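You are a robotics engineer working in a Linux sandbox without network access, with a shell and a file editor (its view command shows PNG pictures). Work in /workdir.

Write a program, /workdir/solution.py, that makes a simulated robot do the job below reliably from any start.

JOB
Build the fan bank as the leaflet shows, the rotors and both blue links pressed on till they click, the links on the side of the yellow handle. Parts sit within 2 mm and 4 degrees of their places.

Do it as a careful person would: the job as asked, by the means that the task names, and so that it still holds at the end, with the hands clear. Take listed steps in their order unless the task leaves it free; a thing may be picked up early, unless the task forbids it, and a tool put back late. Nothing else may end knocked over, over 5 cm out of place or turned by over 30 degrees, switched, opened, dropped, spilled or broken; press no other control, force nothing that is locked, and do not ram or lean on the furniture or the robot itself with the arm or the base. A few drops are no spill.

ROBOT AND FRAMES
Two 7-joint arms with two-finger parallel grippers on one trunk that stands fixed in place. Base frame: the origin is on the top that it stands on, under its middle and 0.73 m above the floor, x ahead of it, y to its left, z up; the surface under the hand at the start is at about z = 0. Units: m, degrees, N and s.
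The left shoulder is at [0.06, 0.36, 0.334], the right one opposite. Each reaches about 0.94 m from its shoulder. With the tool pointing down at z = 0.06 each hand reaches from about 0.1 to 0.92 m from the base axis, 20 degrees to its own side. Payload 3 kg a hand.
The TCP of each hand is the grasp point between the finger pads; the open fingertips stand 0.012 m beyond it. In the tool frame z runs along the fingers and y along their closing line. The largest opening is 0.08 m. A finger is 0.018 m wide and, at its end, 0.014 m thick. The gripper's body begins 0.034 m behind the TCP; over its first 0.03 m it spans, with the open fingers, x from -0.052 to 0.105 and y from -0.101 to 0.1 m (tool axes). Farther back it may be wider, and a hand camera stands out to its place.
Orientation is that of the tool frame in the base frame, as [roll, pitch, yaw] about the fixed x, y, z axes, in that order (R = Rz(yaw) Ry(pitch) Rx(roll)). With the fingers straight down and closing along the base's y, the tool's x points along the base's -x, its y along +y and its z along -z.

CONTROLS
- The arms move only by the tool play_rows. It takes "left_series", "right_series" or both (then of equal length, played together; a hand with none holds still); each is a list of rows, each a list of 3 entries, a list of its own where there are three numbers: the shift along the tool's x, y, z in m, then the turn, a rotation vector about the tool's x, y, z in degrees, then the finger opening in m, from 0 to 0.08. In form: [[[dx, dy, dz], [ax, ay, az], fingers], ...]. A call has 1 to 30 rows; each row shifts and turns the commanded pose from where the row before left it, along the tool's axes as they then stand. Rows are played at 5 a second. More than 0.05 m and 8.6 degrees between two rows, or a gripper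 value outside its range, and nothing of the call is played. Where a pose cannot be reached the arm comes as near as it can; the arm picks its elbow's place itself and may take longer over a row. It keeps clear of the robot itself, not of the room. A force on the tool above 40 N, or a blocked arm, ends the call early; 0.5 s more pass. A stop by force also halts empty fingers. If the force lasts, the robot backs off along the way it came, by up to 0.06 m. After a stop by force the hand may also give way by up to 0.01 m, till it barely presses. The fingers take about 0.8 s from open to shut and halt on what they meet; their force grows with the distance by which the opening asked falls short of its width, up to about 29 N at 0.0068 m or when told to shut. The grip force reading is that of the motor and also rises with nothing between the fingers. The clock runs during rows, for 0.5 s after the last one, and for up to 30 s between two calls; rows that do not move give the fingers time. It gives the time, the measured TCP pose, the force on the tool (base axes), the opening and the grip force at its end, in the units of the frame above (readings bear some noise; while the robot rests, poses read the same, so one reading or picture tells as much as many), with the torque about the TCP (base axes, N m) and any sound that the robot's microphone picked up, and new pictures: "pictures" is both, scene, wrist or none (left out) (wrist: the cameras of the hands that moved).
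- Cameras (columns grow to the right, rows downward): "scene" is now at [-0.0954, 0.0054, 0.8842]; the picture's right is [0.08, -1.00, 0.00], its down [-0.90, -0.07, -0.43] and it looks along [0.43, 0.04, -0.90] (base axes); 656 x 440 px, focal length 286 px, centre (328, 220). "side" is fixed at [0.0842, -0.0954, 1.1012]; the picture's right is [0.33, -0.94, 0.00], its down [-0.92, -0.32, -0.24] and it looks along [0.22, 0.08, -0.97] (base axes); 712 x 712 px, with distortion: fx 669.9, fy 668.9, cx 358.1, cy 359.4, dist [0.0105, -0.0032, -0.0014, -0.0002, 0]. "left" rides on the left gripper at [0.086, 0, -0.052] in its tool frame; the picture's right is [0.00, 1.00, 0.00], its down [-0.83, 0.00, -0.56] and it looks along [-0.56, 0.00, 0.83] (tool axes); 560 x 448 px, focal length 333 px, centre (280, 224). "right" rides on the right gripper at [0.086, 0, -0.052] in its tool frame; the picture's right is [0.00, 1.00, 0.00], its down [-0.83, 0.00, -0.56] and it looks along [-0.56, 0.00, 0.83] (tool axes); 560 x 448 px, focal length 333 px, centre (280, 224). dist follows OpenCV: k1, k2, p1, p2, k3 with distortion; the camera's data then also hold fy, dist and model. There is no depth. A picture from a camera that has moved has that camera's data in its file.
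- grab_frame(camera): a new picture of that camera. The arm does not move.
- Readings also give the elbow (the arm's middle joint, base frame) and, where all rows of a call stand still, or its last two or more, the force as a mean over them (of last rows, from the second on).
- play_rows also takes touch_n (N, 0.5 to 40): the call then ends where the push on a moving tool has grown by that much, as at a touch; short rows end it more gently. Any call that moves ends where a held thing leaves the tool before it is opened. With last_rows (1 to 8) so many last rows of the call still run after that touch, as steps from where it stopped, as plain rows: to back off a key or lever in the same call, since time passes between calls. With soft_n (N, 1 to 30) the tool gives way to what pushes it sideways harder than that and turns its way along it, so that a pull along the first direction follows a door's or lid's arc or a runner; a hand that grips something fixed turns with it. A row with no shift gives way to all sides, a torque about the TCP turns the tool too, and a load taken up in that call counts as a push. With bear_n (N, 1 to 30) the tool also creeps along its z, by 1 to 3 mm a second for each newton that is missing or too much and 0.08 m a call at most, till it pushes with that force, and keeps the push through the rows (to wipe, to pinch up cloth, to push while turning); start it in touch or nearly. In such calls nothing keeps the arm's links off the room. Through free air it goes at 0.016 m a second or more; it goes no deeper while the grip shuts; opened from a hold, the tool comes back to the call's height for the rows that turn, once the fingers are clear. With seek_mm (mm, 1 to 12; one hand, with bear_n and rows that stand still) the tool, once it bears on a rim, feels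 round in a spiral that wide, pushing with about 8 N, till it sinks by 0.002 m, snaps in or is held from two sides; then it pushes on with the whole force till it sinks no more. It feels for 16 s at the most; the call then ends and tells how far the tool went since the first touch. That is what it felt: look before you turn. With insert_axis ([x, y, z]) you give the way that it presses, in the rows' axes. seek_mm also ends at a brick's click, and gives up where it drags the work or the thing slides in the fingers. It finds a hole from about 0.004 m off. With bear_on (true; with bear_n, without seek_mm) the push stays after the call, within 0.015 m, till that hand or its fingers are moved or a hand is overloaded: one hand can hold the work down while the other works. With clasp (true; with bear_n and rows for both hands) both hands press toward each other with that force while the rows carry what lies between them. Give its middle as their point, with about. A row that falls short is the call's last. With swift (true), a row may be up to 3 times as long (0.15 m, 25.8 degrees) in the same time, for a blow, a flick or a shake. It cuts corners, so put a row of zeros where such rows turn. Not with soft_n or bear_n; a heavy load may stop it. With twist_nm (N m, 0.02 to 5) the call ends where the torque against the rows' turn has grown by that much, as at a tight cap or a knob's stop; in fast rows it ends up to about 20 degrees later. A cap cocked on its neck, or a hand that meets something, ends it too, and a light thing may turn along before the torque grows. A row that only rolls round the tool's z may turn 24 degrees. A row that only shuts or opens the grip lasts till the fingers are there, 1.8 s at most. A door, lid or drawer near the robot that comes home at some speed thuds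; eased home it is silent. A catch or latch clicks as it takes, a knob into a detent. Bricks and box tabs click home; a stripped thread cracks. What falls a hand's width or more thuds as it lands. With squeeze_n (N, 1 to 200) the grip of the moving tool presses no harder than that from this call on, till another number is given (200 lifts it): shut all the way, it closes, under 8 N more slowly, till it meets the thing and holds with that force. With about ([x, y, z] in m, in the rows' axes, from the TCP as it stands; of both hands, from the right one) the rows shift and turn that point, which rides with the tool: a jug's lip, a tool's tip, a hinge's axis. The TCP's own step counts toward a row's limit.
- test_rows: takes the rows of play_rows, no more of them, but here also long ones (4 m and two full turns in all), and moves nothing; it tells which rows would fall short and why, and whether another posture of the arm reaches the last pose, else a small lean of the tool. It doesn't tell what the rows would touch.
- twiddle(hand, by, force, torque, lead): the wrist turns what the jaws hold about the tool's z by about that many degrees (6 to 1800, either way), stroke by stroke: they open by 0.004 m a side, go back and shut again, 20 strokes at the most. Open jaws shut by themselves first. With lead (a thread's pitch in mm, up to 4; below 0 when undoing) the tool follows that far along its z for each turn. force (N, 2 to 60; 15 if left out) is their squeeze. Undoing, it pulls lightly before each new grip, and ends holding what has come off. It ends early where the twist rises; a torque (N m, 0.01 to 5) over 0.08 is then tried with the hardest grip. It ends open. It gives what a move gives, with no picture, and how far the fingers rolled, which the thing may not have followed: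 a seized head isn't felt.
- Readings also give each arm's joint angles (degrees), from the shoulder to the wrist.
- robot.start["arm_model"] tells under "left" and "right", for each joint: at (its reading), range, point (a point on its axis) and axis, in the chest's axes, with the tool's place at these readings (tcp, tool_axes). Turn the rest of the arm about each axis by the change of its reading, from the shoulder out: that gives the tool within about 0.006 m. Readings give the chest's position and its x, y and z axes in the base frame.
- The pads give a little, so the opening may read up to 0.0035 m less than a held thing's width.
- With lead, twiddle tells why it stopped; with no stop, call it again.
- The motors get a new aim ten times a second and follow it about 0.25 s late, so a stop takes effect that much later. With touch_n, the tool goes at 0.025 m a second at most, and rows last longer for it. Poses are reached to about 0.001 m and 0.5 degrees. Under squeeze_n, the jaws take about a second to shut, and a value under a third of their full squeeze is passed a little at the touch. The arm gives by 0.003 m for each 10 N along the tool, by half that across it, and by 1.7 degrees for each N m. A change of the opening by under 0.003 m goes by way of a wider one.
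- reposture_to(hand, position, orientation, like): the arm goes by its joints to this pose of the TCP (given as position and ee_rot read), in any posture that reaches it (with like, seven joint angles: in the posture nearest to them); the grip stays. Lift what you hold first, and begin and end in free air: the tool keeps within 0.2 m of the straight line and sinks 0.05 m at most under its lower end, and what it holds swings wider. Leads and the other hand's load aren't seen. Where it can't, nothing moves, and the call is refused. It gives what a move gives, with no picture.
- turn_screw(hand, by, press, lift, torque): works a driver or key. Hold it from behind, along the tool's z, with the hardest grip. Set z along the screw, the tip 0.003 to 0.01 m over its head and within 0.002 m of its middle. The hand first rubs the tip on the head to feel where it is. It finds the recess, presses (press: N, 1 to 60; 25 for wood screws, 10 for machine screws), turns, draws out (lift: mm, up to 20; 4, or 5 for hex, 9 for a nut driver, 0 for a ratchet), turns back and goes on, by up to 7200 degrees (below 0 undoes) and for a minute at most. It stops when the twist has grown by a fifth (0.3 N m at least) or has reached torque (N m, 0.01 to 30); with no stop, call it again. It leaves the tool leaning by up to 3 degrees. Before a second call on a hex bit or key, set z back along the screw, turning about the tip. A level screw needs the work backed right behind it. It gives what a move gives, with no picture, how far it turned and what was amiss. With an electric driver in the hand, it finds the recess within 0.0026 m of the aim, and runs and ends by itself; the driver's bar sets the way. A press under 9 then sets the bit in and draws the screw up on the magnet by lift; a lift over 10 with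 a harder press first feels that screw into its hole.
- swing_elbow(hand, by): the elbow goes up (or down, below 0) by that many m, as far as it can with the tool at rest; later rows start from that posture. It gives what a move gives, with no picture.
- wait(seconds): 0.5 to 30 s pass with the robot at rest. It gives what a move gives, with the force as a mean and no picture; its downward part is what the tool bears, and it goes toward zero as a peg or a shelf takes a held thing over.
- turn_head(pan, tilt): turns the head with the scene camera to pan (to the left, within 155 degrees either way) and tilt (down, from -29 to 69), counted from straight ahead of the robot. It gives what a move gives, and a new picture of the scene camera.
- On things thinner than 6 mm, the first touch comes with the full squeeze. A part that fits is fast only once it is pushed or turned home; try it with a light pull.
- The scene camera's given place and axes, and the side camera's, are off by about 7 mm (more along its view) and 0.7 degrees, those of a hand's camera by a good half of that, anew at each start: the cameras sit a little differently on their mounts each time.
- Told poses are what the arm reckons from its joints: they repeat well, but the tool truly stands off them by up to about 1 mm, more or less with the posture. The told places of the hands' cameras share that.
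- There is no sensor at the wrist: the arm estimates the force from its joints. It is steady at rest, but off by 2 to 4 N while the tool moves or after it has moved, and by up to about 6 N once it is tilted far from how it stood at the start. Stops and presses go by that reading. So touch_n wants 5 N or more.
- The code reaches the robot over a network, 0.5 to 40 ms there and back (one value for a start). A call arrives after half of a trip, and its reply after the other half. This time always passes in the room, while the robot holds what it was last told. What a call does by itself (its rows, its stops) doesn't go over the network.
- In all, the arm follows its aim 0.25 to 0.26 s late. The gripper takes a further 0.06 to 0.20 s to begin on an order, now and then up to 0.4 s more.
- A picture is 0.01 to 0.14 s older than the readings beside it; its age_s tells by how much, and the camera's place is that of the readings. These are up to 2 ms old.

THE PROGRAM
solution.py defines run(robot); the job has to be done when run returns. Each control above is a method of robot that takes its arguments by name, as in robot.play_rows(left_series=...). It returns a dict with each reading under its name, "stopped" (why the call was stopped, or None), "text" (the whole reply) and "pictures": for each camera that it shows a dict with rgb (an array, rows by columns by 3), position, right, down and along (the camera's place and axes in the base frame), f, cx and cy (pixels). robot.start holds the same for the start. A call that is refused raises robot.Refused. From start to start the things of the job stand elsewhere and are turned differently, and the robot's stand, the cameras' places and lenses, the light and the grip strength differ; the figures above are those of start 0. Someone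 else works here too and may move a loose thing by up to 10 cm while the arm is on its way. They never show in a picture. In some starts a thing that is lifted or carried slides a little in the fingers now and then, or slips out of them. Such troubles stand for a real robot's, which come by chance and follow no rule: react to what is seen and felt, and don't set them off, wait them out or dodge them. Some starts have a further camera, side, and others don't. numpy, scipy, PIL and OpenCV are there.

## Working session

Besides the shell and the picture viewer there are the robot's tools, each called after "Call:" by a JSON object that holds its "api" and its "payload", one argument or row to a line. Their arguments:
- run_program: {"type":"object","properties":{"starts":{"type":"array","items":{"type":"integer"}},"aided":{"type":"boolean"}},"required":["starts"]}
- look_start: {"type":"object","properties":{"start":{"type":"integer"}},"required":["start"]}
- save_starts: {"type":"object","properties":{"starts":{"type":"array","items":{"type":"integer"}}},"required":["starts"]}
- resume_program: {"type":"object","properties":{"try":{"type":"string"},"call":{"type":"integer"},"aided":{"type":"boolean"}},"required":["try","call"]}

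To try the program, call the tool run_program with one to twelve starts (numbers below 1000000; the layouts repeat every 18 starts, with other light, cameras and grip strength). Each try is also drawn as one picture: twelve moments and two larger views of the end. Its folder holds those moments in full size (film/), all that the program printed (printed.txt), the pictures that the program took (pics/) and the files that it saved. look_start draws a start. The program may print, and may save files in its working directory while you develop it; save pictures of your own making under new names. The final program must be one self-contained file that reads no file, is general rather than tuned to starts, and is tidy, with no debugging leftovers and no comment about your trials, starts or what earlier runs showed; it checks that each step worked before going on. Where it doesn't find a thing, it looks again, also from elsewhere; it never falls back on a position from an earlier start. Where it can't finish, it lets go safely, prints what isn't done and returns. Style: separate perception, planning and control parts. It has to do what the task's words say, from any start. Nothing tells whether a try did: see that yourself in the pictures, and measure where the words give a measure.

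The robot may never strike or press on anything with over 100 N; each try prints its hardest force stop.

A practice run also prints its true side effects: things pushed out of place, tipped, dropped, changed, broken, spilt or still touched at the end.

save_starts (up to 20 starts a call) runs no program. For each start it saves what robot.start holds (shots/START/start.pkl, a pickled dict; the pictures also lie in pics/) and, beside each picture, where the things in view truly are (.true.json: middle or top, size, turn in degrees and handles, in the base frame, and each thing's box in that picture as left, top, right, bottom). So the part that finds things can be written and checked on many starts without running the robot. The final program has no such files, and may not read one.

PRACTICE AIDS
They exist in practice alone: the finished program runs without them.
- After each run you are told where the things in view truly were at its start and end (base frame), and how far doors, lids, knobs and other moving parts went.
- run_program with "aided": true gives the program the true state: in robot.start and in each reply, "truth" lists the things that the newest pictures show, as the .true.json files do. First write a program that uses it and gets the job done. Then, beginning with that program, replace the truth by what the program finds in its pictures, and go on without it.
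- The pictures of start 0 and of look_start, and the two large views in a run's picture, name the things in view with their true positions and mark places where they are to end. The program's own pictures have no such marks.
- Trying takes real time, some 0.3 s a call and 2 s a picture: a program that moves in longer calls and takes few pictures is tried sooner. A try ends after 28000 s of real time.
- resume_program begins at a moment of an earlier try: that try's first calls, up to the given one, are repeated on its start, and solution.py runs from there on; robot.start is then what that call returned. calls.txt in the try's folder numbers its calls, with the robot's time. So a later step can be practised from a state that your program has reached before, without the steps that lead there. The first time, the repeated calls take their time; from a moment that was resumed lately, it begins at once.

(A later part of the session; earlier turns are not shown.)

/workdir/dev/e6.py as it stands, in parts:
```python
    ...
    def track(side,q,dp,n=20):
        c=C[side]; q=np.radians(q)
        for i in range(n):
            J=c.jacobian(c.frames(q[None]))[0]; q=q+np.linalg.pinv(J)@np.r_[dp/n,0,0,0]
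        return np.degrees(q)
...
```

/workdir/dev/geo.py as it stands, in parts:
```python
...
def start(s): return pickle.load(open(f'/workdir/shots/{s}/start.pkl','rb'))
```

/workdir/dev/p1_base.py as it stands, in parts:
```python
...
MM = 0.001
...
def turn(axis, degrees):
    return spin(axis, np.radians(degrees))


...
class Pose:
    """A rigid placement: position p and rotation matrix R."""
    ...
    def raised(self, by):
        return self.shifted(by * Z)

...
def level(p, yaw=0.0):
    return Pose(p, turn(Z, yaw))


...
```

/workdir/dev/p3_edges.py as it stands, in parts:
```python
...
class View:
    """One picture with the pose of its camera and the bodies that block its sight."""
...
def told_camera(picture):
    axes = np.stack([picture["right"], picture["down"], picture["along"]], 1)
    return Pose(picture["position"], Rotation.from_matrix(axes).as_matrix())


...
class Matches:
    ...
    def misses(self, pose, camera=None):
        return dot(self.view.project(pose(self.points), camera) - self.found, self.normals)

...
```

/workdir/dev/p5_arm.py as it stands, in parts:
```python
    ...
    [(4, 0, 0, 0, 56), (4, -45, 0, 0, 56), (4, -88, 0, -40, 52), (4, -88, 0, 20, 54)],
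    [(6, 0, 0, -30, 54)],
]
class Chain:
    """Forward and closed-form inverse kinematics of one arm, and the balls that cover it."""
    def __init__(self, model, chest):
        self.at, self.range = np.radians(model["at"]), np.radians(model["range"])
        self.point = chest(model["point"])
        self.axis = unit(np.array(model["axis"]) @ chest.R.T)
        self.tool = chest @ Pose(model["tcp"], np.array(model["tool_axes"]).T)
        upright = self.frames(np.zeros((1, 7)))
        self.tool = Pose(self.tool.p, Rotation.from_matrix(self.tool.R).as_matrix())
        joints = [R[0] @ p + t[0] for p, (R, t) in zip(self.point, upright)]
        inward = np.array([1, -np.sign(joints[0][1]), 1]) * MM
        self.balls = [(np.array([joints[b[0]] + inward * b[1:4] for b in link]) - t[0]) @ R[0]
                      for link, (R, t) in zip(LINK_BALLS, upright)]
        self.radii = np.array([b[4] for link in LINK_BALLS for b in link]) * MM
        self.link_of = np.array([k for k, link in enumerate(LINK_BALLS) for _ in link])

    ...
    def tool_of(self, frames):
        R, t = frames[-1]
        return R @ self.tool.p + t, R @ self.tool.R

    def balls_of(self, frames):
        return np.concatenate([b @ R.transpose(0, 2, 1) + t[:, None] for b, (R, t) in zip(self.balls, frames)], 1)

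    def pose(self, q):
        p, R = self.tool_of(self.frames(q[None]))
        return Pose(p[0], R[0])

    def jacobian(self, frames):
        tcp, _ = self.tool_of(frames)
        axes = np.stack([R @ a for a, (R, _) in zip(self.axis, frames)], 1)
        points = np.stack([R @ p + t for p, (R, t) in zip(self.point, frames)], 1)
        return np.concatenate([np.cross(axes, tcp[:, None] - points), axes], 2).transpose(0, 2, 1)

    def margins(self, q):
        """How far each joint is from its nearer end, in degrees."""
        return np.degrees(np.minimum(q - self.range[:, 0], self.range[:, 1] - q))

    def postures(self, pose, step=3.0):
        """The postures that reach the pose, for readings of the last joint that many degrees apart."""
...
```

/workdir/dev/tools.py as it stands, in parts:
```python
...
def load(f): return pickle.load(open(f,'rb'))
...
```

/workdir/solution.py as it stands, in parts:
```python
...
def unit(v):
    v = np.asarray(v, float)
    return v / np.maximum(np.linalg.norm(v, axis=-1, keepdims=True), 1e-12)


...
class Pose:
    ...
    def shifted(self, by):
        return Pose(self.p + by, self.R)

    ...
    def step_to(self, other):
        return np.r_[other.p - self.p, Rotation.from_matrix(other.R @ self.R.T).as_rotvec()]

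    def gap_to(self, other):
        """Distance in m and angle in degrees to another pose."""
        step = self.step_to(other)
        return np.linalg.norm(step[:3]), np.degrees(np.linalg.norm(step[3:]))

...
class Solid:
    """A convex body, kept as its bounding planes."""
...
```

View /workdir/v/a.png

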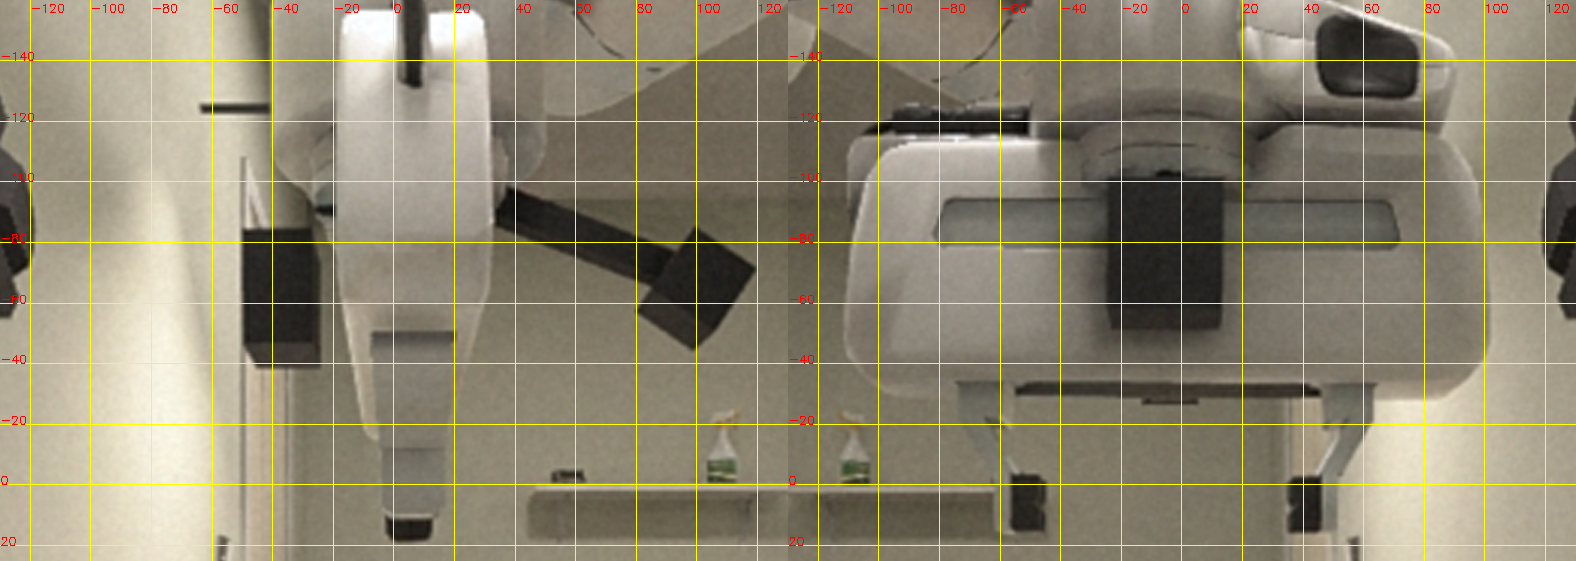

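```bash
cd /workdir
cat >> dev/p1_base.py <<'EOF'


class Box:
    """A box with bounds in mm along the axes of a pose, grown all round by a radius in mm."""

    def __init__(self, xs, ys, zs, radius=0.0, pose=Pose()):
        self.bounds, self.radius, self.pose = (xs, ys, zs), radius, pose

    def at(self, pose):
        return Box(*self.bounds, self.radius, pose @ self.pose)

    def corners(self):
        return self.pose(corners(*self.bounds))


class Obstacles:
    """A set of boxes that tells how far points are from the nearest of them."""

    def __init__(self, boxes):
        bounds = np.array([box.bounds for box in boxes], float) * MM
        self.axes = np.concatenate([box.pose.R for box in boxes], 1)
        self.middles = np.array([box.pose.p @ box.pose.R for box in boxes]) + bounds.mean(2)
        self.halves = np.ptp(bounds, axis=2) / 2
        self.radii = np.array([box.radius for box in boxes]) * MM

    def distance(self, points):
        beyond = np.abs((points @ self.axes).reshape(*points.shape[:-1], -1, 3) - self.middles) - self.halves
        outside = np.sqrt((np.maximum(beyond, 0) ** 2).sum(-1))
        return (outside + np.minimum(beyond.max(-1), 0) - self.radii).min(-1)
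EOF
cat > dev/p2_parts.py <<'EOF'
# ======================================================================================
# The kit and the bench. Measures are in mm, in each thing's own frame.
# ======================================================================================

PITCH = 94.0                     # from one fan to the next
HOLE = 41.25                     # from a fan's middle to its corner holes, along x and y
SLOTS = (-PITCH, 0.0, PITCH)
HOLES = [(x, y) for x in (-HOLE, HOLE) for y in (-HOLE, HOLE)]
PINS = [(x, slot + y) for slot in SLOTS for x, y in HOLES]

# The board's frame lies in the middle of its top, with x away from the robot.
BOARD_TOP = 14.0
BOARD = Box((-150, 150), (-410, 410), (-BOARD_TOP, 0))
RAILS = [Box((28, 150), (y - 6, y + 6), (0, 9)) for y in (-85, 85)]
STANDS = [level(np.array([105, y, 9]) * MM, 90) for y in (-195, -245)]
STAND = Box((-13, 13), (-8, 8), (-9, 0))
CARRIER_ON_BOARD = Pose(np.array([-60, 0, 5]) * MM)
LEAFLET_ON_BOARD = Pose(np.array([173, 0, -BOARD_TOP]) * MM)
TABLE = Box((-430, 390), (-620, 620), (-100, -BOARD_TOP))
WALLS = [Box((390, 900), (-2000, 2000), (-500, 2000)), Box((-2000, 2000), (-1200, -620), (-500, 2000))]

# The leaflet's frame lies in the middle of its front foot; it stands like a tent.
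LEAFLET_LEAN = 20.0
LEAFLET_HALF = 210.0
LEAFLET = [Box((0, 10), (-LEAFLET_HALF, LEAFLET_HALF), (0, 283), pose=Pose(R=turn(Y, LEAFLET_LEAN))),
           Box((60, 195), (-LEAFLET_HALF, LEAFLET_HALF), (0, 165)),
           Box((90, 135), (-LEAFLET_HALF, LEAFLET_HALF), (0, 245))]

# The carrier's frame lies on its plate in the middle of the pins, with x toward its lip.
CARRIER = [Box((-62, 54), (-152, 152), (-5, 0)), Box((-44, 54), (-152, 152), (0, 15))]

FINGER_REACH = 12.0              # of the fingertips beyond the tool's point
FINGER_HALF = 9.0


def tool_turn(yaw, lean=0.0):
    """The tool pointing down, leant about its closing line (above 0 lifts the camera) and turned about z."""
    return turn(Z, yaw) @ turn(Y, lean) @ np.diag([-1.0, 1.0, -1.0])


def grip_at(x, y, floor, yaw, lean):
    """The tool over the point x, y of a part, with the lowest edge of its fingertips at the height floor."""
    depth = FINGER_REACH * np.cos(np.radians(lean)) + FINGER_HALF * abs(np.sin(np.radians(lean)))
    return Pose(np.array([x, y, floor + depth]) * MM, tool_turn(yaw, lean))


class Kind:
    """One kind of loose part.

    boxes is its bulk. The fingers meet it over the point grip, down to the height given third, where it is
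    width wide, and come at it with that opening. grip_yaws are the tool's turns that hold it, and turns those
    about its own z that leave it the same. seats are its places on the carrier, the last entry mm of the way
    to them are guided by pins or a hub, and clicks tells whether it snaps in there.
    """

    def __init__(self, name, boxes, grip, width, opening, grip_yaws, turns, seats, entry, clicks):
        self.name, self.boxes, self.grip, self.grip_yaws, self.turns = name, boxes, grip, grip_yaws, turns
        self.width, self.opening, self.entry, self.clicks = width * MM, opening * MM, entry * MM, clicks
        self.seats = [level(np.array(seat[:3]) * MM, seat[3]) for seat in seats]

    def points(self):
        return np.vstack([box.corners() for box in self.boxes])


ALL_ROUND = tuple(range(0, 360, 30))

# Its frame lies on the plate in the middle of the holes, with x away from the handle.
FILTER = Kind("dust filter", [Box((-48, 48), (-144, 144), (-3, 0)), Box((-60, -48), (-25, 25), (-3, 15))],
              grip=(-54, 0, 2.5), width=50, opening=64, grip_yaws=(0, 180), turns=(0,),
              seats=[(0, 0, 3, 0)], entry=14.5, clicks=False)

# Its frame lies in the middle of its top. It is held by the hub.
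HOUSING = Kind("housing", [Box((-46, 46), (-46, 46), (-25, 0))],
               grip=(0, 0, -19.5), width=24, opening=37, grip_yaws=ALL_ROUND, turns=(0, 90, 180, 270),
               seats=[(0, slot, 28, 0) for slot in SLOTS], entry=11.5, clicks=False)

# Its frame lies in the middle of its label.
ROTOR = Kind("rotor", [Box((-16, 16), (-16, 16), (-20, 0))]
             + [Box((-38, 38), (-17, 17), (-20, -8), pose=level((0, 0, 0), yaw)) for yaw in range(0, 180, 45)],
             grip=(0, 0, -6.8), width=32, opening=45, grip_yaws=ALL_ROUND, turns=ALL_ROUND,
             seats=[(0, slot, 27, 0) for slot in SLOTS], entry=21, clicks=True)

# Its frame lies between the roots of its pins, with x along their row and z away from their tips.
LINK_PIN = 5.75
LINK = Kind("link", [Box((-13, 13), (-4.5, 4.5), (0, 13)), Box((-7.4, 7.4), (-1.6, 1.6), (-7, 0))],
            grip=(0, 0, 2.5), width=26, opening=37, grip_yaws=(90, 270), turns=(0, 180),
            seats=[(-HOLE, y, 28, 90) for y in (-PITCH / 2, PITCH / 2)], entry=7, clicks=True)

KINDS = (FILTER, HOUSING, ROTOR, LINK)


class Part:
    """A part as last seen: its kind, its pose, and whether that pose was measured from near."""

    def __init__(self, kind, pose, measured=False):
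        self.kind, self.pose, self.measured = kind, pose, measured

    def boxes(self):
        return [box.at(self.pose) for box in self.kind.boxes]


class Bench:
    """What is known of the bench: where its fixtures are, the loose parts and those that are fitted."""

    def __init__(self, board, leaflet):
        self.board, self.leaflet = board, leaflet
        self.carrier = board @ CARRIER_ON_BOARD
        self.loose, self.fitted = [], {}

    def seat(self, kind, index):
        return self.carrier @ kind.seats[index]

    def open_seats(self, kind):
        return [index for index in range(len(kind.seats)) if (kind, index) not in self.fitted]

    def large_things(self):
        return [box.at(self.board) for box in WALLS] + [box.at(self.leaflet) for box in LEAFLET]

    def small_things(self, without=None):
        boxes = [box.at(self.board) for box in (TABLE, BOARD, *RAILS, *(STAND.at(stand) for stand in STANDS))]
        boxes += [box.at(self.carrier) for box in CARRIER]
        for part in self.loose + list(self.fitted.values()):
            boxes += part.boxes() if part is not without else []
        return boxes
EOF
cat > dev/p6_plan.py <<'EOF'
# ======================================================================================
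# Planning: postures and routes that keep clear of things
# ======================================================================================

TRAVEL_FLOOR = 0.064             # nothing that travels comes lower than this
HOVER_FLOOR = 0.076              # the lowest point of a hovering hand and its load
ARM_GAP = 0.018                  # the least distance from the room and from the robot itself
PARKED = np.radians([0, -48, 0, 118, 0, 110, 0])

MAST = [Box((0, 0), (0, 0), (0, 60), 55), Box((-80, 80), (-25, 25), (70, 115)),
        Box((0, 0), (0, 0), (0, 760), 25, Pose((-0.014, 0, 0.104), turn(Y, -11.6))),
        Box((-170, -110), (0, 0), (880, 900), 90)]
ARM_FOOT = [Box((-120, 30), (-55, 55), (-334, -334), 42), Box((-70, 0), (0, 0), (-334, -240), 72)]


def finger_points(opening):
    """Points on the outside of both fingers, in the tool's frame."""
    half = opening / MM / 2
    rings = [((0, 7, 14), FINGER_REACH), ((0, 15), 3), ((0, 16), -6), ((10, 22), -20)]
    return np.array([(x, side * (half + y), z) for side in (-1, 1) for ys, z in rings for y in ys
                     for x in (-FINGER_HALF, 0, FINGER_HALF)]) * MM


# Balls that cover the gripper's body, the box on its back and the camera: x, y, z and radius in mm.
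HAND_BALLS = np.array([(0, y, z, 20) for y in range(-84, 85, 21) for z in (-53, -87)]
                      + [(x, y, z, 1) for x, z in ((-52, -45), (-52, -85), (96, -49), (112, -75))
                         for y in (-17, 0, 17)]
                      + [(92, 0, -70, 20), (55, 0, -85, 14)]) * MM


class Hand:
    """The balls that cover a hand with its fingers so far apart, and the points of the load that it holds."""

    def __init__(self, opening, load=np.zeros((0, 3))):
        fingers = finger_points(opening)
        self.points = np.vstack([HAND_BALLS[:, :3], fingers, load])
        self.radii = np.r_[HAND_BALLS[:, 3], np.zeros(len(fingers) + len(load))]
        self.bare = slice(len(HAND_BALLS) + len(fingers))

    def hover(self, tool):
        """The tool raised till all of the hand and its load is over everything on the bench."""
        return tool.raised(max(HOVER_FLOOR - (tool(self.points)[:, 2] - self.radii).min(), 0.0))


def hinge(value, enough):
    """0 where the value is enough, rising to 1 where it is 0."""
    return np.maximum(1 - value / enough, 0) ** 2


class Planner:
    """Plans for one arm while the other one is parked."""

    def __init__(self, chain, other, bench):
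        self.chain, self.bench = chain, bench
        self.shunned = []
        self.random = np.random.default_rng(0)
        self.foot = Obstacles([box.at(Pose(chain.point[1])) for box in ARM_FOOT])
        self.robot = MAST + [box.at(Pose(other.point[1])) for box in ARM_FOOT]
        self.other, self.room = other, None
        self.set_other(PARKED)

    def set_other(self, q):
        """Take note of the other arm's posture."""
        frames = self.other.frames(q[None])
        balls = [Box((0, 0), (0, 0), (0, 0), radius / MM, Pose(p))
                 for p, radius in zip(self.other.balls_of(frames)[0], self.other.radii)]
        hand = Box((-40, 100), (-90, 90), (-95, 0), 15, self.other.pose(q))
        self.room = Obstacles(self.bench.large_things() + self.robot + balls + [hand])

    def arm_gaps(self, frames, hand):
        """How far the arm keeps from the room and itself, and its hand from the arm."""
        chain = self.chain
        balls, link = chain.balls_of(frames), chain.link_of
        p, R = chain.tool_of(frames)
        body = hand.points[::2] @ R.transpose(0, 2, 1) + p[:, None]

        def between(a, a_radii, b, b_radii):
            return (np.linalg.norm(a[:, :, None] - b[:, None], axis=-1) - a_radii[:, None] - b_radii).min((1, 2))

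        wrist, trunk, arm = link >= 5, link <= 2, link <= 4
        return np.min([(self.room.distance(balls) - chain.radii).min(1),
                       (balls[:, link >= 3, 2] - chain.radii[link >= 3]).min(1) - TRAVEL_FLOOR + ARM_GAP,
                       (self.foot.distance(balls[:, link >= 4]) - chain.radii[link >= 4]).min(1),
                       between(balls[:, wrist], chain.radii[wrist], balls[:, trunk], chain.radii[trunk]),
                       between(balls[:, link == 4], chain.radii[link == 4], balls[:, link == 0],
                               chain.radii[link == 0]),
                       between(body, hand.radii[::2], balls[:, arm], chain.radii[arm])], 0)

    def hand_gaps(self, points, hand):
        return (np.minimum(self.room.distance(points), self.foot.distance(points)) - hand.radii).min(-1)

    def travel_gaps(self, q, hand):
        """The least distance from anything in the postures q, counted so that ARM_GAP is just enough."""
        frames = self.chain.frames(q)
        p, R = self.chain.tool_of(frames)
        points = hand.points @ R.transpose(0, 2, 1) + p[:, None]
        return np.min([self.arm_gaps(frames, hand), self.hand_gaps(points, hand),
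                       (points[..., 2] - hand.radii).min(1) - TRAVEL_FLOOR + ARM_GAP,
                       self.chain.margins(q).min(1) * 0.02], 0)

    def strain(self, q):
        """How awkward the postures are: near the ends of joints, twisted, or like one that has failed."""
        cost = 3 * hinge(self.chain.margins(q), np.array([20, 20, 20, 9, 20, 14, 30])).sum(1)
        cost += 0.25 * q[:, 2] ** 2 + 0.12 * q[:, 4] ** 2 + 0.05 * q[:, 0] ** 2 + 0.04 * q[:, 6] ** 2
        for failed in self.shunned:
            cost += 8 * hinge(np.linalg.norm(q - failed, axis=1), 0.7)
        return cost

    def stroke(self, low, hand, near=None, things=None):
        """The cost and the hover posture of the best straight way down to the tool pose low."""
        high = hand.hover(low)
        heights = np.linspace(0, high.p[2] - low.p[2], 7)
        points = low(hand.points) + heights[::2, None, None] * Z
        gap = self.hand_gaps(points, hand).min()
        if gap < 0.006:
            return np.inf, None
        cost = 2 * hinge(gap, 0.03)
        if things is not None:
            gaps = (things.distance(points[:, hand.bare]) - hand.radii[hand.bare]).min(0)
            if gaps.min() < 0.3 * MM or gaps[:len(HAND_BALLS)].min() < 2 * MM:
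                return np.inf, None
            cost += hinge(gaps[:len(HAND_BALLS)].min(), 0.012)
        q = self.chain.postures(low, step=4.0)
        if len(q) == 0:
            return np.inf, None
        q = first = q[np.argsort(self.strain(q))[:48:2]]
        strain, margin, gap = np.zeros(len(q)), np.full(len(q), np.inf), np.full(len(q), np.inf)
        for step, height in enumerate(heights):
            q, frames, miss = self.chain.track(q, low.raised(height))
            strain = np.maximum(strain, self.strain(q))
            margin = np.minimum(margin, np.where(miss < MM, self.chain.margins(q).min(1), -1))
            if step % 3 == 0:
                gap = np.minimum(gap, self.arm_gaps(frames, hand))
        cost = cost + strain + 3 * hinge(gap - ARM_GAP, 0.04) + 0.8 * ((q - first) ** 2).sum(1)
        if near is not None:
            cost += 0.1 * np.linalg.norm(q - near, axis=1)
        cost[(margin < 1.5) | (gap < ARM_GAP)] = np.inf
        return cost.min(), q[cost.argmin()]

    def route(self, start, goal, hand):
        """Postures that lead from start to goal by straight moves of the joints, or None."""
        need = min(ARM_GAP, self.travel_gaps(np.array([start, goal]), hand).min() - 2 * MM)

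        def worst(a, b):
            q = np.linspace(a, b, 3 + int(np.abs(b - a).max() / np.radians(2.5)))
            gaps = self.travel_gaps(q, hand)
            return q[gaps.argmin()] if gaps.min() < need else None

        def repair(a, b, depth, scatter):
            tight = worst(a, b)
            if tight is None or depth == 0:
                return [b] if tight is None else None
            q = tight + self.random.normal(size=(120, 7)) * np.geomspace(0.04, scatter, 120)[:, None]
            gaps = self.travel_gaps(q, hand)
            via = q[np.argmin(np.linalg.norm(q - tight, axis=1) - 30 * np.minimum(gaps, ARM_GAP + 0.015))]
            before = repair(a, via, depth - 1, scatter)
            after = before and repair(via, b, depth - 1, scatter)
            return after and before + after

        for scatter in (0.3, 0.5, 0.8):
            way = repair(start, goal, 4, scatter)
            if way:
                return way
        before = repair(start, PARKED, 4, 0.5)
        after = before and repair(PARKED, goal, 4, 0.5)
        return after and before + after
EOF
python - <<'EOF'
s=open('/workdir/dev/p5_arm.py').read()
s=s.replace('''    def margins(self, q):''','''    def track(self, q, pose):
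        """Follow a nearby pose with the least motion of the joints; gives postures, their frames and misses."""
        for _ in range(3):
            frames = self.frames(q)
            p, R = self.tool_of(frames)
            error = np.c_[pose.p - p, 0.5 * np.cross(R, pose.R, axis=-2).sum(-1)]
            if np.abs(error).max() < 1e-4:
                break
            J = self.jacobian(frames)
            pull = np.linalg.solve(J @ J.transpose(0, 2, 1) + 1e-5 * np.eye(6), error[..., None])
            q = q + np.clip((J.transpose(0, 2, 1) @ pull)[..., 0], -0.4, 0.4)
        return q, frames, np.linalg.norm(error, axis=1)

    def margins(self, q):''')
s=s.replace('''        self.tool = chest @ Pose(model["tcp"], np.array(model["tool_axes"]).T)
        upright = self.frames(np.zeros((1, 7)))
        self.tool = Pose(self.tool.p, Rotation.from_matrix(self.tool.R).as_matrix())
''','''        self.tool = chest @ Pose(model["tcp"], Rotation.from_matrix(np.array(model["tool_axes"]).T).as_matrix())
        upright = self.frames(np.zeros((1, 7)))
''')
s=s.replace("[(6, 0, 0, -30, 54)],","[(6, 0, 0, -30, 54), (6, 0, 62, -35, 30), (6, 0, -62, -35, 30), (6, -55, 0, -28, 18)],")
open('/workdir/dev/p5_arm.py','w').write(s)
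EOF
cat > dev/t_plan.py <<'EOF'
import time,sys
for f in ('p1_base','p2_parts','p3_edges','p5_arm','p6_plan','tools'): exec(open(f'/workdir/dev/{f}.py').read())
def truth(s):
    th={}
    for f in glob.glob(f'/workdir/shots/{s}/pics/*.true.json'):
        for t in json.load(open(f))['things']: th[(t['name'],tuple(t['centre']))]=t
    return list(th.values())
def setup(s):
    d=load(f'/workdir/shots/{s}/start.pkl'); T=truth(s); chest=Pose(d['chest position'],np.array(d['chest axes']).T)
    C={k:Chain(d['arm_model'][k],chest) for k in ('left','right')}
    B=[t for t in T if 'board' in t['name']][0]['centre']; L=[t for t in T if 'leaflet' in t['name']][0]['centre']
    bench=Bench(level([B[0],B[1],0.014]),level([L[0]-0.097,L[1],0]))
    for t in T:
        c=np.array(t['centre'])
        if 'housing' in t['name']: bench.loose.append(Part(HOUSING,level(c+[0,0,0.0125],t['yaw'])))
        if 'rotor' in t['name']: bench.loose.append(Part(ROTOR,level(c+[0,0,0.010],t['yaw'])))
        if 'filter' in t['name']: P=level([c[0],c[1],0.026],t['yaw']+90); bench.loose.append(Part(FILTER,P@Pose([0.006,0,0])))
        if 'link' in t['name']:
            P=Pose(c,turn(Z,t['yaw'])@turn(X,t['tilt'])); bench.loose.append(Part(LINK,P@Pose([0,0,-0.003])))
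    return bench,{'left':Planner(C['left'],C['right'],bench),'right':Planner(C['right'],C['left'],bench)},d
if __name__=='__main__':
  for s in map(int,sys.argv[1:]):
    bench,PL,d=setup(s); print('start',s,bench.board.p,'park gap',[p.travel_gaps(PARKED[None],Hand(0.08)).round(3) for p in PL.values()],PL['left'].chain.pose(PARKED).p)
    for part in bench.loose:
        k=part.kind
        if k is LINK: continue
        things=Obstacles(bench.small_things(part)); hand=Hand(k.opening); t0=time.time(); line=''
        for side,pl in PL.items():
            res=[]
            for yaw in k.grip_yaws:
                for lean in (0,-10,10,-20,20,-28,28):
                    c,q=pl.stroke(part.pose@grip_at(*k.grip,yaw,lean),hand,None,things)
                    res.append((c+(lean/25)**2,yaw,lean,q))
            c,yaw,lean,q=min(res,key=lambda r:r[0])
            if np.isfinite(c): line+=' | %s %.1f lean %d q %s'%(side[0],c,lean,np.degrees(q).round().astype(int))
        print('  ',k.name[:4],part.pose.p[:2],line,'%.1fs'%(time.time()-t0))
EOF
python dev/t_plan.py 0 1 2 3 12 13 14 17
```

```text
start 0 [ 0.36  -0.015  0.014] park gap [array([0.078]), array([0.078])] [0.301 0.36  0.609]
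   dust [ 0.452 -0.015]  | l 0.1 lean 0 q [ 43  19   4 136  -3  25  50] | r 0.1 lean 0 q [ 44  16   2 141  -1  23  47] 0.5s
   hous [0.192 0.234]  | l 2.5 lean -10 q [ 27   9  35 161 151 -23  -7] | r 0.3 lean -10 q [ 54  31  21 120 -11  23 -30] 2.2s
   hous [0.351 0.384]  | l 0.7 lean 20 q [ -2  -1  -1 162  -8  39  -7] | r 0.1 lean 0 q [ 59  71  22  43 -22  69  -4] 2.3s
   hous [0.383 0.248]  | l 0.1 lean 0 q [ 18   0   1 166   0  13  -2] | r 0.1 lean 0 q [54 43 10 93 -9 45 -1] 2.6s
   roto [ 0.28 -0.24]  | l 0.1 lean 0 q [ 57  36  14 107 -13  39  18] | r 1.2 lean -10 q [   5    8    4  157 -145  -16   65] 2.8s
   roto [ 0.28 -0.36]  | l 0.6 lean -10 q [ 33  70  57  77 -55  56 -25] | r 1.3 lean -10 q [ -48    5   25  163 -145  -14   63] 2.4s
   roto [ 0.405 -0.35 ]  | l 0.1 lean 0 q [60 65  8 52 -9 64  7] | r 0.1 lean 0 q [  0   1   2 166   0  14   2] 2.3s
start 1 [ 0.31  -0.165  0.014] park gap [array([0.078]), array([0.078])] [0.301 0.36  0.609]
   dust [ 0.402 -0.165]  | l 0.1 lean 0 q [ 59  30   3 116  -2  34  63] | r 0.1 lean 0 q [ 33   1   1 165   0  14  34] 0.4s
   hous [0.177 0.103]  | l 0.8 lean 20 q [ 56  -2   8 164   9  38   7] | r 0.2 lean 0 q [ 64  16  11 141  -7  23 -20] 2.6s
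   hous [0.168 0.246]  | l 3.7 lean -10 q [ 22   7  43 165 153 -21  -1] | r 0.9 lean -20 q [ 34  41  43 117 -16  27 -65] 1.1s
   hous [0.412 0.19 ]  | l 0.1 lean 0 q [ 20   6   6 157  -2  17  -4] | r 0.1 lean 0 q [ 51  37   7 103  -7  40   2] 2.6s
   roto [ 0.23 -0.39]  | l 1.5 lean -20 q [ 37  77  62  69 -48  59 -60] | r 2.4 lean -10 q [-46  11  54 163 148 -24   9] 1.4s
   roto [ 0.23 -0.51]  | r 1.3 lean -10 q [ -73    7   10  160 -147  -17   56] 1.7s
   roto [ 0.355 -0.5  ]  | r 0.2 lean 10 q [-17   0  -8 163   2  27   3] 1.8s
start 2 [ 0.31  -0.065  0.014] park gap [array([0.078]), array([0.078])] [0.301 0.36  0.608]
   dust [ 0.402 -0.065]  | l 0.1 lean 0 q [ 51  20   4 134  -3  26  58] | r 0.1 lean 0 q [ 44   8   2 154  -1  18  46] 0.5s
   hous [0.162 0.172]  | l 1.5 lean -10 q [  34    6    5  161 -147  -17   47] | r 0.3 lean -10 q [ 51  24  26 133  -6  19 -51] 2.8s
   hous [0.28  0.366]  | l 1.4 lean -10 q [ 28   6  -7 161 145 -16 -52] | r 0.5 lean -10 q [ 40  65  46  74 -40  54 -45] 2.3s
   hous [0.387 0.178]  | l 0.1 lean 0 q [ 25   4   4 160  -1  15   5] | r 0.1 lean 0 q [ 54  34   5 109  -4  37  27] 2.5s
   roto [ 0.23 -0.29]  | l 0.4 lean -10 q [ 33  51  46 102 -42  39 -22] | r 2.3 lean -10 q [  45    9  -42  161 -149  -23    3] 2.1s
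   roto [ 0.23 -0.41]  | l 1.8 lean -20 q [ 43  76  57  61 -42  60 -63] | r 2.3 lean -10 q [-49  10  51 162 147 -24   4] 1.4s
   roto [ 0.355 -0.4  ]  | l 0.2 lean -10 q [ 63  65   9  55  -5  51 -21] | r 0.5 lean 10 q [-14  -4   6 168  -2  26  -6] 2.0s
start 3 [ 0.36  -0.015  0.014] park gap [array([0.078]), array([0.078])] [0.301 0.36  0.609]
   dust [ 0.443 -0.039]  | l 0.6 lean -10 q [ 50  28  -7 123  -9  22  50] | r 0.6 lean -10 q [ 44  22  -8 134 -12  17  50] 0.2s
   hous [0.285 0.213]  | l 0.8 lean 20 q [ 25  -4   8 166   3  38   1] | r 0.1 lean 0 q [ 59  32   9 112  -8  36  14] 2.6s
   hous [0.314 0.43 ]  | l 1.1 lean 20 q [ -8  -5  -6 167  -9  37  -6] | r 0.9 lean -20 q [ 62  67  14  53   4  48 -56] 1.9s
   hous [0.476 0.279]  | l 0.0 lean 0 q [  8  10   3 152  -1  19  -2] | r 0.1 lean 0 q [ 54  57   5  67  -5  56 -17] 2.2s
   roto [ 0.28 -0.24]  | l 0.1 lean 0 q [ 54  36  17 106 -16  39 -10] | r 1.2 lean -10 q [   4    8    5  157 -145  -16   65] 2.6s
   roto [ 0.28 -0.36]  | l 0.6 lean -10 q [ 34  70  57  77 -55  56 -25] | r 1.3 lean -10 q [ -48    5   25  163 -145  -14   63] 2.2s
   roto [ 0.405 -0.35 ]  | l 0.1 lean 0 q [60 65  9 51 -9 64  7] | r 0.1 lean 0 q [  0   1   2 166   0  14   2] 2.2s
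start 12 [0.36  0.085 0.014] park gap [array([0.078]), array([0.038])] [0.301 0.36  0.609]
   dust [0.452 0.085]  | l 0.1 lean 0 q [ 39  11   0 149   0  20  39] | r 0.1 lean 0 q [ 50  25   3 125  -3  30  55] 0.5s
   hous [0.285 0.313]  | l 1.3 lean -10 q [ -12    8    3  158 -148  -18   51] | r 0.3 lean 0 q [ 38  57  45  85 -45  57  34] 2.5s
   hous [0.258 0.458]  | l 1.3 lean -10 q [ 14   5 -18 162 145 -15 -59] | r 4.0 lean -20 q [ 52  83  56  43 -47  57 -37] 1.9s
   hous [0.451 0.334]  | l 0.1 lean 0 q [  5   6  -1 157   0  17   0] | r 0.1 lean 0 q [57 68  8 46 -9 66  7] 2.1s
   roto [ 0.28 -0.14]  | l 0.1 lean 0 q [ 59  23   7 128  -5  29  10] | r 0.3 lean 10 q [ 51  -2  -6 165  -6  26  -9] 2.9s
   roto [ 0.28 -0.26]  | l 0.1 lean 0 q [ 50  40  23 101 -22  43  -6] | r 1.2 lean -10 q [ 60   6 -15 160 145 -14 -71] 2.9s
   roto [ 0.405 -0.25 ]  | l 0.1 lean 0 q [57 44  4 90 -4 46  3] | r 0.3 lean 10 q [ 40   4 -21 158 -12  27 -30] 2.6s
start 13 [0.36  0.085 0.014] park gap [array([0.078]), array([0.038])] [0.301 0.36  0.609]
   dust [0.452 0.085]  | l 0.1 lean 0 q [ 39  11   0 149   0  20  39] | r 0.1 lean 0 q [ 49  25   3 125  -3  30  55] 0.4s
   hous [0.285 0.313]  | l 1.3 lean -10 q [  -9    8    0  159 -147  -18   49] | r 0.3 lean 0 q [ 38  57  45  85 -45  57  34] 2.6s
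   hous [0.298 0.479]  | l 0.8 lean 20 q [-27  -4   0 167  -2  38  -2] | r 4.5 lean 28 q [  54   80   45   46  -52   39 -173] 1.9s
   hous [0.445 0.342]  | l 0.1 lean 0 q [  1   5   2 159  -1  16 -10] | r 0.1 lean 0 q [60 71  3 41 -4 68 15] 2.0s
   roto [ 0.28 -0.14]  | l 0.1 lean 0 q [ 59  23   7 128  -5  29  10] | r 0.3 lean 10 q [ 51  -2  -6 165  -6  26  -9] 2.9s
   roto [ 0.28 -0.26]  | l 0.1 lean 0 q [ 50  40  23 101 -22  43  -6] | r 1.2 lean -10 q [ 60   6 -15 160 145 -14 -71] 2.7s
   roto [ 0.405 -0.25 ]  | l 0.1 lean 0 q [57 44  4 90 -4 46  3] | r 0.3 lean 10 q [ 39   4 -20 158 -12  27 -30] 2.6s
start 14 [ 0.36  -0.115  0.014] park gap [array([0.078]), array([0.078])] [0.301 0.36  0.609]
   dust [ 0.452 -0.115]  | l 0.1 lean 0 q [ 54  28   1 120  -1  32  55] | r 0.1 lean 0 q [ 31   9   4 153  -2  18  37] 0.5s
   hous [0.416 0.239]  | l 0.1 lean 0 q [ 20   4  -1 160   0  16 -12] | r 0.1 lean 0 q [55 44  5 91 -4 45  3] 2.5s
   hous [0.197 0.275]  | l 3.5 lean -10 q [ -8  10  53 163 155 -23  16] | r 0.6 lean -10 q [ 38  45  41 108 -34  35 -31] 1.4s
   hous [0.463 0.105]  | l 0.1 lean 0 q [ 26  16   6 142  -4  23   9] | r 0.1 lean 0 q [ 44  32   6 113  -5  36  18] 1.7s
   roto [ 0.28 -0.34]  | l 0.5 lean -10 q [ 32  64  53  83 -51  52 -25] | r 1.3 lean -10 q [ 46   5 -19 162 146 -15 -59] 2.4s
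   roto [ 0.28 -0.46]  | l 2.4 lean -28 q [ 46  78  52  59 -60  38   5] | r 1.2 lean -10 q [  4   7  -8 158 147 -16 -62] 1.9s
   roto [ 0.405 -0.45 ]  | r 0.1 lean 0 q [-17   2   2 164   0  14 -14] 1.8s
start 17 [ 0.36  -0.115  0.014] park gap [array([0.078]), array([0.078])] [0.301 0.36  0.609]
   dust [ 0.452 -0.115]  | l 0.1 lean 0 q [ 54  28   1 120  -1  32  55] | r 0.1 lean 0 q [ 31   9   4 153  -2  18  37] 0.5s
   hous [0.285 0.113]  | l 0.3 lean 10 q [ 34   1  14 162   6  27  12] | r 0.1 lean 0 q [ 55  21   9 132  -7  27   9] 2.9s
   hous [0.206 0.284]  | l 3.2 lean -10 q [  49    8  -38  163 -155  -22    0] | r 0.7 lean -10 q [ 23  62  61 102 -59  50 -26] 1.4s
   hous [0.458 0.209]  | l 0.1 lean 0 q [ 16  10   4 151  -2  19  -3] | r 0.1 lean 0 q [48 44  8 92 -8 45 -5] 2.7s
   roto [ 0.28 -0.34]  | l 0.5 lean -10 q [ 32  64  53  83 -51  52 -25] | r 1.3 lean -10 q [ 46   5 -19 162 146 -15 -59] 2.4s
   roto [ 0.28 -0.46]  | l 2.4 lean -28 q [ 46  78  52  59 -60  38   5] | r 1.2 lean -10 q [  4   7  -8 158 147 -16 -62] 1.9s
   roto [ 0.405 -0.45 ]  | r 0.1 lean 0 q [-17   2   2 164   0  14 -14] 2.0s
```

```bash
cd /workdir && python - <<'EOF'
s=open('dev/p2_parts.py').read()
s=s.replace("CARRIER = [Box((-62, 54), (-152, 152), (-5, 0)), Box((-44, 54), (-152, 152), (0, 15))]",
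"CARRIER = [Box((-62, 54), (-152, 152), (-5, 0)), Box((39, 54), (-152, 152), (0, 15)),\n           Box((-43.3, -39), (-138, 138), (0, 14.5))]")
s=s.replace('''    def small_things(self, without=None):
        boxes''','''    def small_things(self, but=None):
        """All that lies on the table, but for one part and any that it sits in."""
        boxes''')
s=s.replace('''            boxes += part.boxes() if part is not without else []
''','''            nested = but and but.kind is not LINK and np.linalg.norm((part.pose.p - but.pose.p)[:2]) < 0.02
            if part is not but and not nested:
                boxes += part.boxes()
''')
open('dev/p2_parts.py','w').write(s)
s=open('dev/p6_plan.py').read()
s=s.replace('''        self.bare = slice(len(HAND_BALLS) + len(fingers))
''','''        self.body, self.fingers = slice(len(HAND_BALLS)), slice(len(HAND_BALLS), len(HAND_BALLS) + len(fingers))
        self.empty = len(load) == 0
''')
s=s.replace('''            gaps = (things.distance(points[:, hand.bare]) - hand.radii[hand.bare]).min(0)
            if gaps.min() < 0.3 * MM or gaps[:len(HAND_BALLS)].min() < 2 * MM:
                return np.inf, None
            cost += hinge(gaps[:len(HAND_BALLS)].min(), 0.012)
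''','''            gap = (things.distance(points[:, hand.body]) - hand.radii[hand.body]).min()
            if gap < 2 * MM or (hand.empty and things.distance(points[:, hand.fingers]).min() < 0.3 * MM):
                return np.inf, None
            cost += hinge(gap, 0.012)
''')
s=s.replace('''    def route(self, start, goal, hand):''','''    def perch(self, tool, hand, near):
        """The cost and the best posture for a tool pose in free air."""
        q = self.chain.postures(tool, step=4.0)
        if len(q) == 0:
            return np.inf, None
        q = q[np.argsort(self.strain(q))[:48:2]]
        gap = self.travel_gaps(q, hand)
        cost = self.strain(q) + 3 * hinge(gap - ARM_GAP, 0.04) + 0.1 * np.linalg.norm(q - near, axis=1)
        cost[gap < ARM_GAP] = np.inf
        return cost.min(), q[cost.argmin()]

    def outlook(self, point, distance, hand, near, yaws=range(0, 360, 30), leans=(0, 17)):
        """The cost and the best posture for a look at the point from that distance."""
        best = np.inf, None
        for yaw, lean in itertools.product(yaws, leans):
            R = tool_turn(yaw, lean)
            tool = Pose(point - R @ (CAMERA_PLACE + distance * CAMERA_SIGHT), R)
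            best = min(best, self.perch(hand.hover(tool), hand, near), key=lambda option: option[0])
        return best

    def route(self, start, goal, hand):''')
s=s.replace('''def finger_points(opening):''','''CAMERA_PLACE = np.array([86, 0, -52]) * MM
CAMERA_SIGHT = unit([-0.56, 0, 0.83])


def finger_points(opening):''')
open('dev/p6_plan.py','w').write(s)
EOF
cat > dev/p7_control.py <<'EOF'
# ======================================================================================
# Control
# ======================================================================================

class Trouble(Exception):
    """A step did not work; the bench has to be looked at afresh."""


class Rig:
    """The robot's controls, with its latest readings."""

    def __init__(self, robot):
        self.robot, self.readings = robot, dict(robot.start)
        self.Refused = robot.Refused

    def call(self, control, **arguments):
        reply = getattr(self.robot, control)(**arguments)
        self.readings.update(reply)
        return reply

    def picture(self, camera):
        return self.call("grab_frame", camera=camera)["pictures"][camera]


class Arm:
    """One arm: its moves, its fingers and its camera."""

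    def __init__(self, rig, side):
        self.rig, self.side = rig, side
        chest = Pose(rig.readings["chest position"], np.array(rig.readings["chest axes"]).T)
        self.chain = Chain(rig.readings["arm_model"][side], chest)
        self.planner = None
        self.opening = min(self.width, 0.08)
        self.mount = Pose()          # the camera's true pose in the frame of its told one
        self.load = None             # the part in the fingers, with its pose in the tool's frame
        self.clicked = False

    def reading(self, name):
        return self.rig.readings[f"{self.side}_{name}"]

    @property
    def pose(self):
        R = Rotation.from_euler("xyz", self.reading("ee_rot"), degrees=True).as_matrix()
        return Pose(self.reading("position"), R)

    @property
    def joints(self):
        return np.radians(self.reading("joint angles"))

    @property
    def width(self):
        return self.reading("width")

    @property
    def hand(self):
        if self.load is None:
            return Hand(self.opening)
        return Hand(self.width, self.load.pose(self.load.kind.points()))

    def look(self):
        picture = self.rig.picture(self.side)
        fingers = [(self.pose, solid) for solid in finger_solids(self.width)]
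        return View(picture, told_camera(picture) @ self.mount, fingers)

    def play(self, rows, **options):
        """Play the rows; tells whether they ran to their end."""
        reply = self.rig.call("play_rows", **{f"{self.side}_series": rows}, **options)
        self.clicked |= any(line.startswith("heard") and ("snap" in line or "click" in line)
                            for line in reply["text"].splitlines())
        return not reply["stopped"] and "out of reach" not in reply["text"]

    def rest(self, rows=1, **options):
        return self.play([[[0, 0, 0], [0, 0, 0], self.opening]] * rows, **options)

    def set_fingers(self, opening):
        self.opening = opening
        self.rest(2)

    def glide(self, target, stride=0.015, **options):
        """Move the tool along a straight line; tells whether it got there."""
        R, step = self.pose.R, self.pose.step_to(target)
        distance, angle = self.pose.gap_to(target)
        count = int(np.clip(np.ceil(max(distance / stride, angle / 5)), 1, 30))
        twist, rows = R.T @ step[3:] / count, []
        for _ in range(count):
            rows.append([(R.T @ step[:3] / count).tolist(), np.degrees(twist).tolist(), self.opening])
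            R = R @ Rotation.from_rotvec(twist).as_matrix()
        return self.play(rows, **options)

    def settle(self, target, within=0.35 * MM):
        """Bring the tool to a nearby pose in free air, correcting till the readings agree."""
        for _ in range(4):
            distance, angle = self.pose.gap_to(target)
            if distance < within and angle < 0.2:
                return
            if not self.glide(target):
                break
        if self.pose.gap_to(target)[0] > 2 * MM:
            self.planner.shunned.append(self.joints)
            raise Trouble(f"the {self.side} hand was held up")

    def feel(self, target, force=7.0):
        """Move slowly toward the target till the tool is there or touches something; tells whether it is there."""
        return self.glide(target, stride=0.005, touch_n=force)

    def rise(self):
        """Lift the hand straight up till it is over everything on the bench."""
        high = self.hand.hover(self.pose)
        if high.p[2] - self.pose.p[2] > 3 * MM:
            self.glide(high, stride=0.012)

    def travel(self, goal):
        """Go through free air to the posture goal."""
        self.rise()
        way = self.planner.route(self.joints, goal, self.hand)
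        if way is None:
            self.planner.shunned.append(goal)
            raise Trouble(f"the {self.side} arm has no free way")
        for end in way:
            start = self.joints
            count = int(np.ceil(np.degrees(np.abs(end - start).max()) / 50))
            for q in np.linspace(start, end, count + 1)[1:]:
                self.swing(q)

    def swing(self, q):
        tool = self.chain.pose(q)
        try:
            reply = self.rig.call("reposture_to", hand=self.side, position=tool.p.tolist(),
                                  orientation=Rotation.from_matrix(tool.R).as_euler("xyz", degrees=True).tolist(),
                                  like=np.degrees(q).tolist())
        except self.rig.Refused:
            reply = {"stopped": "refused"}
        if self.load and not self.holds():
            raise Trouble(f"the {self.load.kind.name} slipped out of the fingers")
        if reply["stopped"]:
            self.planner.shunned.append(q)
            raise Trouble(f"the {self.side} arm did not get through")

    def holds(self):
        return self.width > 0.004
EOF
cat > dev/p4_find.py <<'EOF'
def finger_solids(opening):
    half = opening / MM / 2
    return [Solid(np.vstack([corners((-9.5, 9.5), (side * (half + 1.5), side * (half + 15)), (-7, 12)),
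                             corners((-11, 11), (side * (half + 10), side * (half + 28)), (-37,))]))
            for side in (-1, 1)]
EOF
cat > dev/e7.py <<'EOF'
import pickle
def run(robot):
    rig=Rig(robot); arms={s:Arm(rig,s) for s in ('left','right')}; L,R=arms['left'],arms['right']
    T={(t['name'],tuple(t['centre'])):t for t in robot.start['truth']}
    B=[t for t in T.values() if 'board' in t['name']][0]['centre']; Lf=[t for t in T.values() if 'leaflet' in t['name']][0]['centre']
    bench=Bench(level([B[0],B[1],0.014]),level([Lf[0]-0.097,Lf[1],0]))
    L.planner=Planner(L.chain,R.chain,bench); R.planner=Planner(R.chain,L.chain,bench)
    def save(name,arm=None,cam=None,part=None):
        pic=dict(rig.picture(cam or arm.side)); pic['truth']=rig.readings['truth']; pic['part']=part
        if arm: pic.update(tp=arm.pose.p,tR=arm.pose.R,w=arm.width,side=arm.side)
        pickle.dump(pic,open(name+'.pkl','wb'))
        for t in pic['truth']: T.setdefault((t['name'],tuple(t['centre'])),t)
    for a in (L,R): a.glide(a.pose.raised(0.42-a.pose.p[2]),0.03)
    L.planner.set_other(R.joints); L.travel(PARKED); L.planner.set_other(PARKED); R.travel(PARKED)
    save('scene',cam='scene')
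    for a,sg in ((L,1),(R,-1)):
        c,q=a.planner.outlook(bench.board([-0.02,sg*0.30,0]),0.42,a.hand,a.joints,leans=(17,34)); a.travel(q); save('over_'+a.side,a)
        for i,(yaws,leans,d) in enumerate((((0,),(25,),0.23),((-75,-90,-105),(0,),0.2),((165,180,195),(0,),0.2),((75,90,105),(0,),0.2),((0,),(0,),0.19))):
            c,q=a.planner.outlook(bench.carrier.p,d,a.hand,a.joints,yaws,leans); print(a.side,'cal',i,round(c,2),None if q is None else np.degrees(q).round())
            if q is not None and c<3: a.travel(q); a.rest(); save('cal%d_%s'%(i,a.side),a)
        a.travel(PARKED)
    rng=np.random.default_rng(int(abs(robot.start['left_position'][0])*1e4))
    parts=[t for t in T.values() if any(k in t['name'] for k in ('housing','rotor','link','filter'))]
    active=None; n=0; seen=0
    for t in sorted(parts,key=lambda t:-t['centre'][1]):
        c=np.array(t['centre']); k=[k for k in KINDS if k.name.split()[-1] in t['name']][0]
        if k is ROTOR:
            seen+=1
            if seen>1: continue
        P={HOUSING:level(c+[0,0,0.0125],t['yaw']),ROTOR:level(c+[0,0,0.01]),FILTER:level([c[0],c[1],0.026],t['yaw']+90)@Pose([0.006,0,0]),LINK:level([c[0],c[1],c[2]-0.004],t['yaw'])}[k]
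        for rep in range(2 if k is LINK else 1):
            opts=[]; hand=Hand(k.opening)
            for a in (L,R):
                for yaw in (k.grip_yaws if k is FILTER else range(0,360,30)):
                    for lean in (0,-10,20):
                        cst,q=a.planner.stroke(P.shifted(rng.normal(size=3)*[0.004,0.004,0])@grip_at(*k.grip,yaw,lean),hand,a.joints)
                        opts.append((cst+(lean/25)**2+0.4*(a is not active)+rng.random()*0.4,a,q))
            cst,a,q=min(opts,key=lambda o:o[0]); print(t['name'],c,a.side,round(cst,2),np.degrees(q).round())
            try:
                if active not in (None,a): active.travel(PARKED)
                active=a; a.set_fingers(k.opening); a.travel(q); a.rest(); save('%s%d'%(k.name.split()[-1],n),a,part=t); n+=1
            except Trouble as e: print('TROUBLE',e,rig.readings['text'][-300:])
EOF
cat > build.sh <<'EOF'
#!/bin/sh
# build.sh extra-files... : the modules, then the given dev files, into solution.py
cd /workdir/dev
{ for f in p1_base p2_parts p3_edges p4_find p5_arm p6_plan p7_control "$@"; do cat $f.py; printf '\n\n'; done; } | sed -e :a -e '/^\n*$/{$d;N;ba' -e '}' > ../solution.py
python -m py_compile ../solution.py
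EOF
chmod +x build.sh && ./build.sh e7
```

```text
(no output)
```

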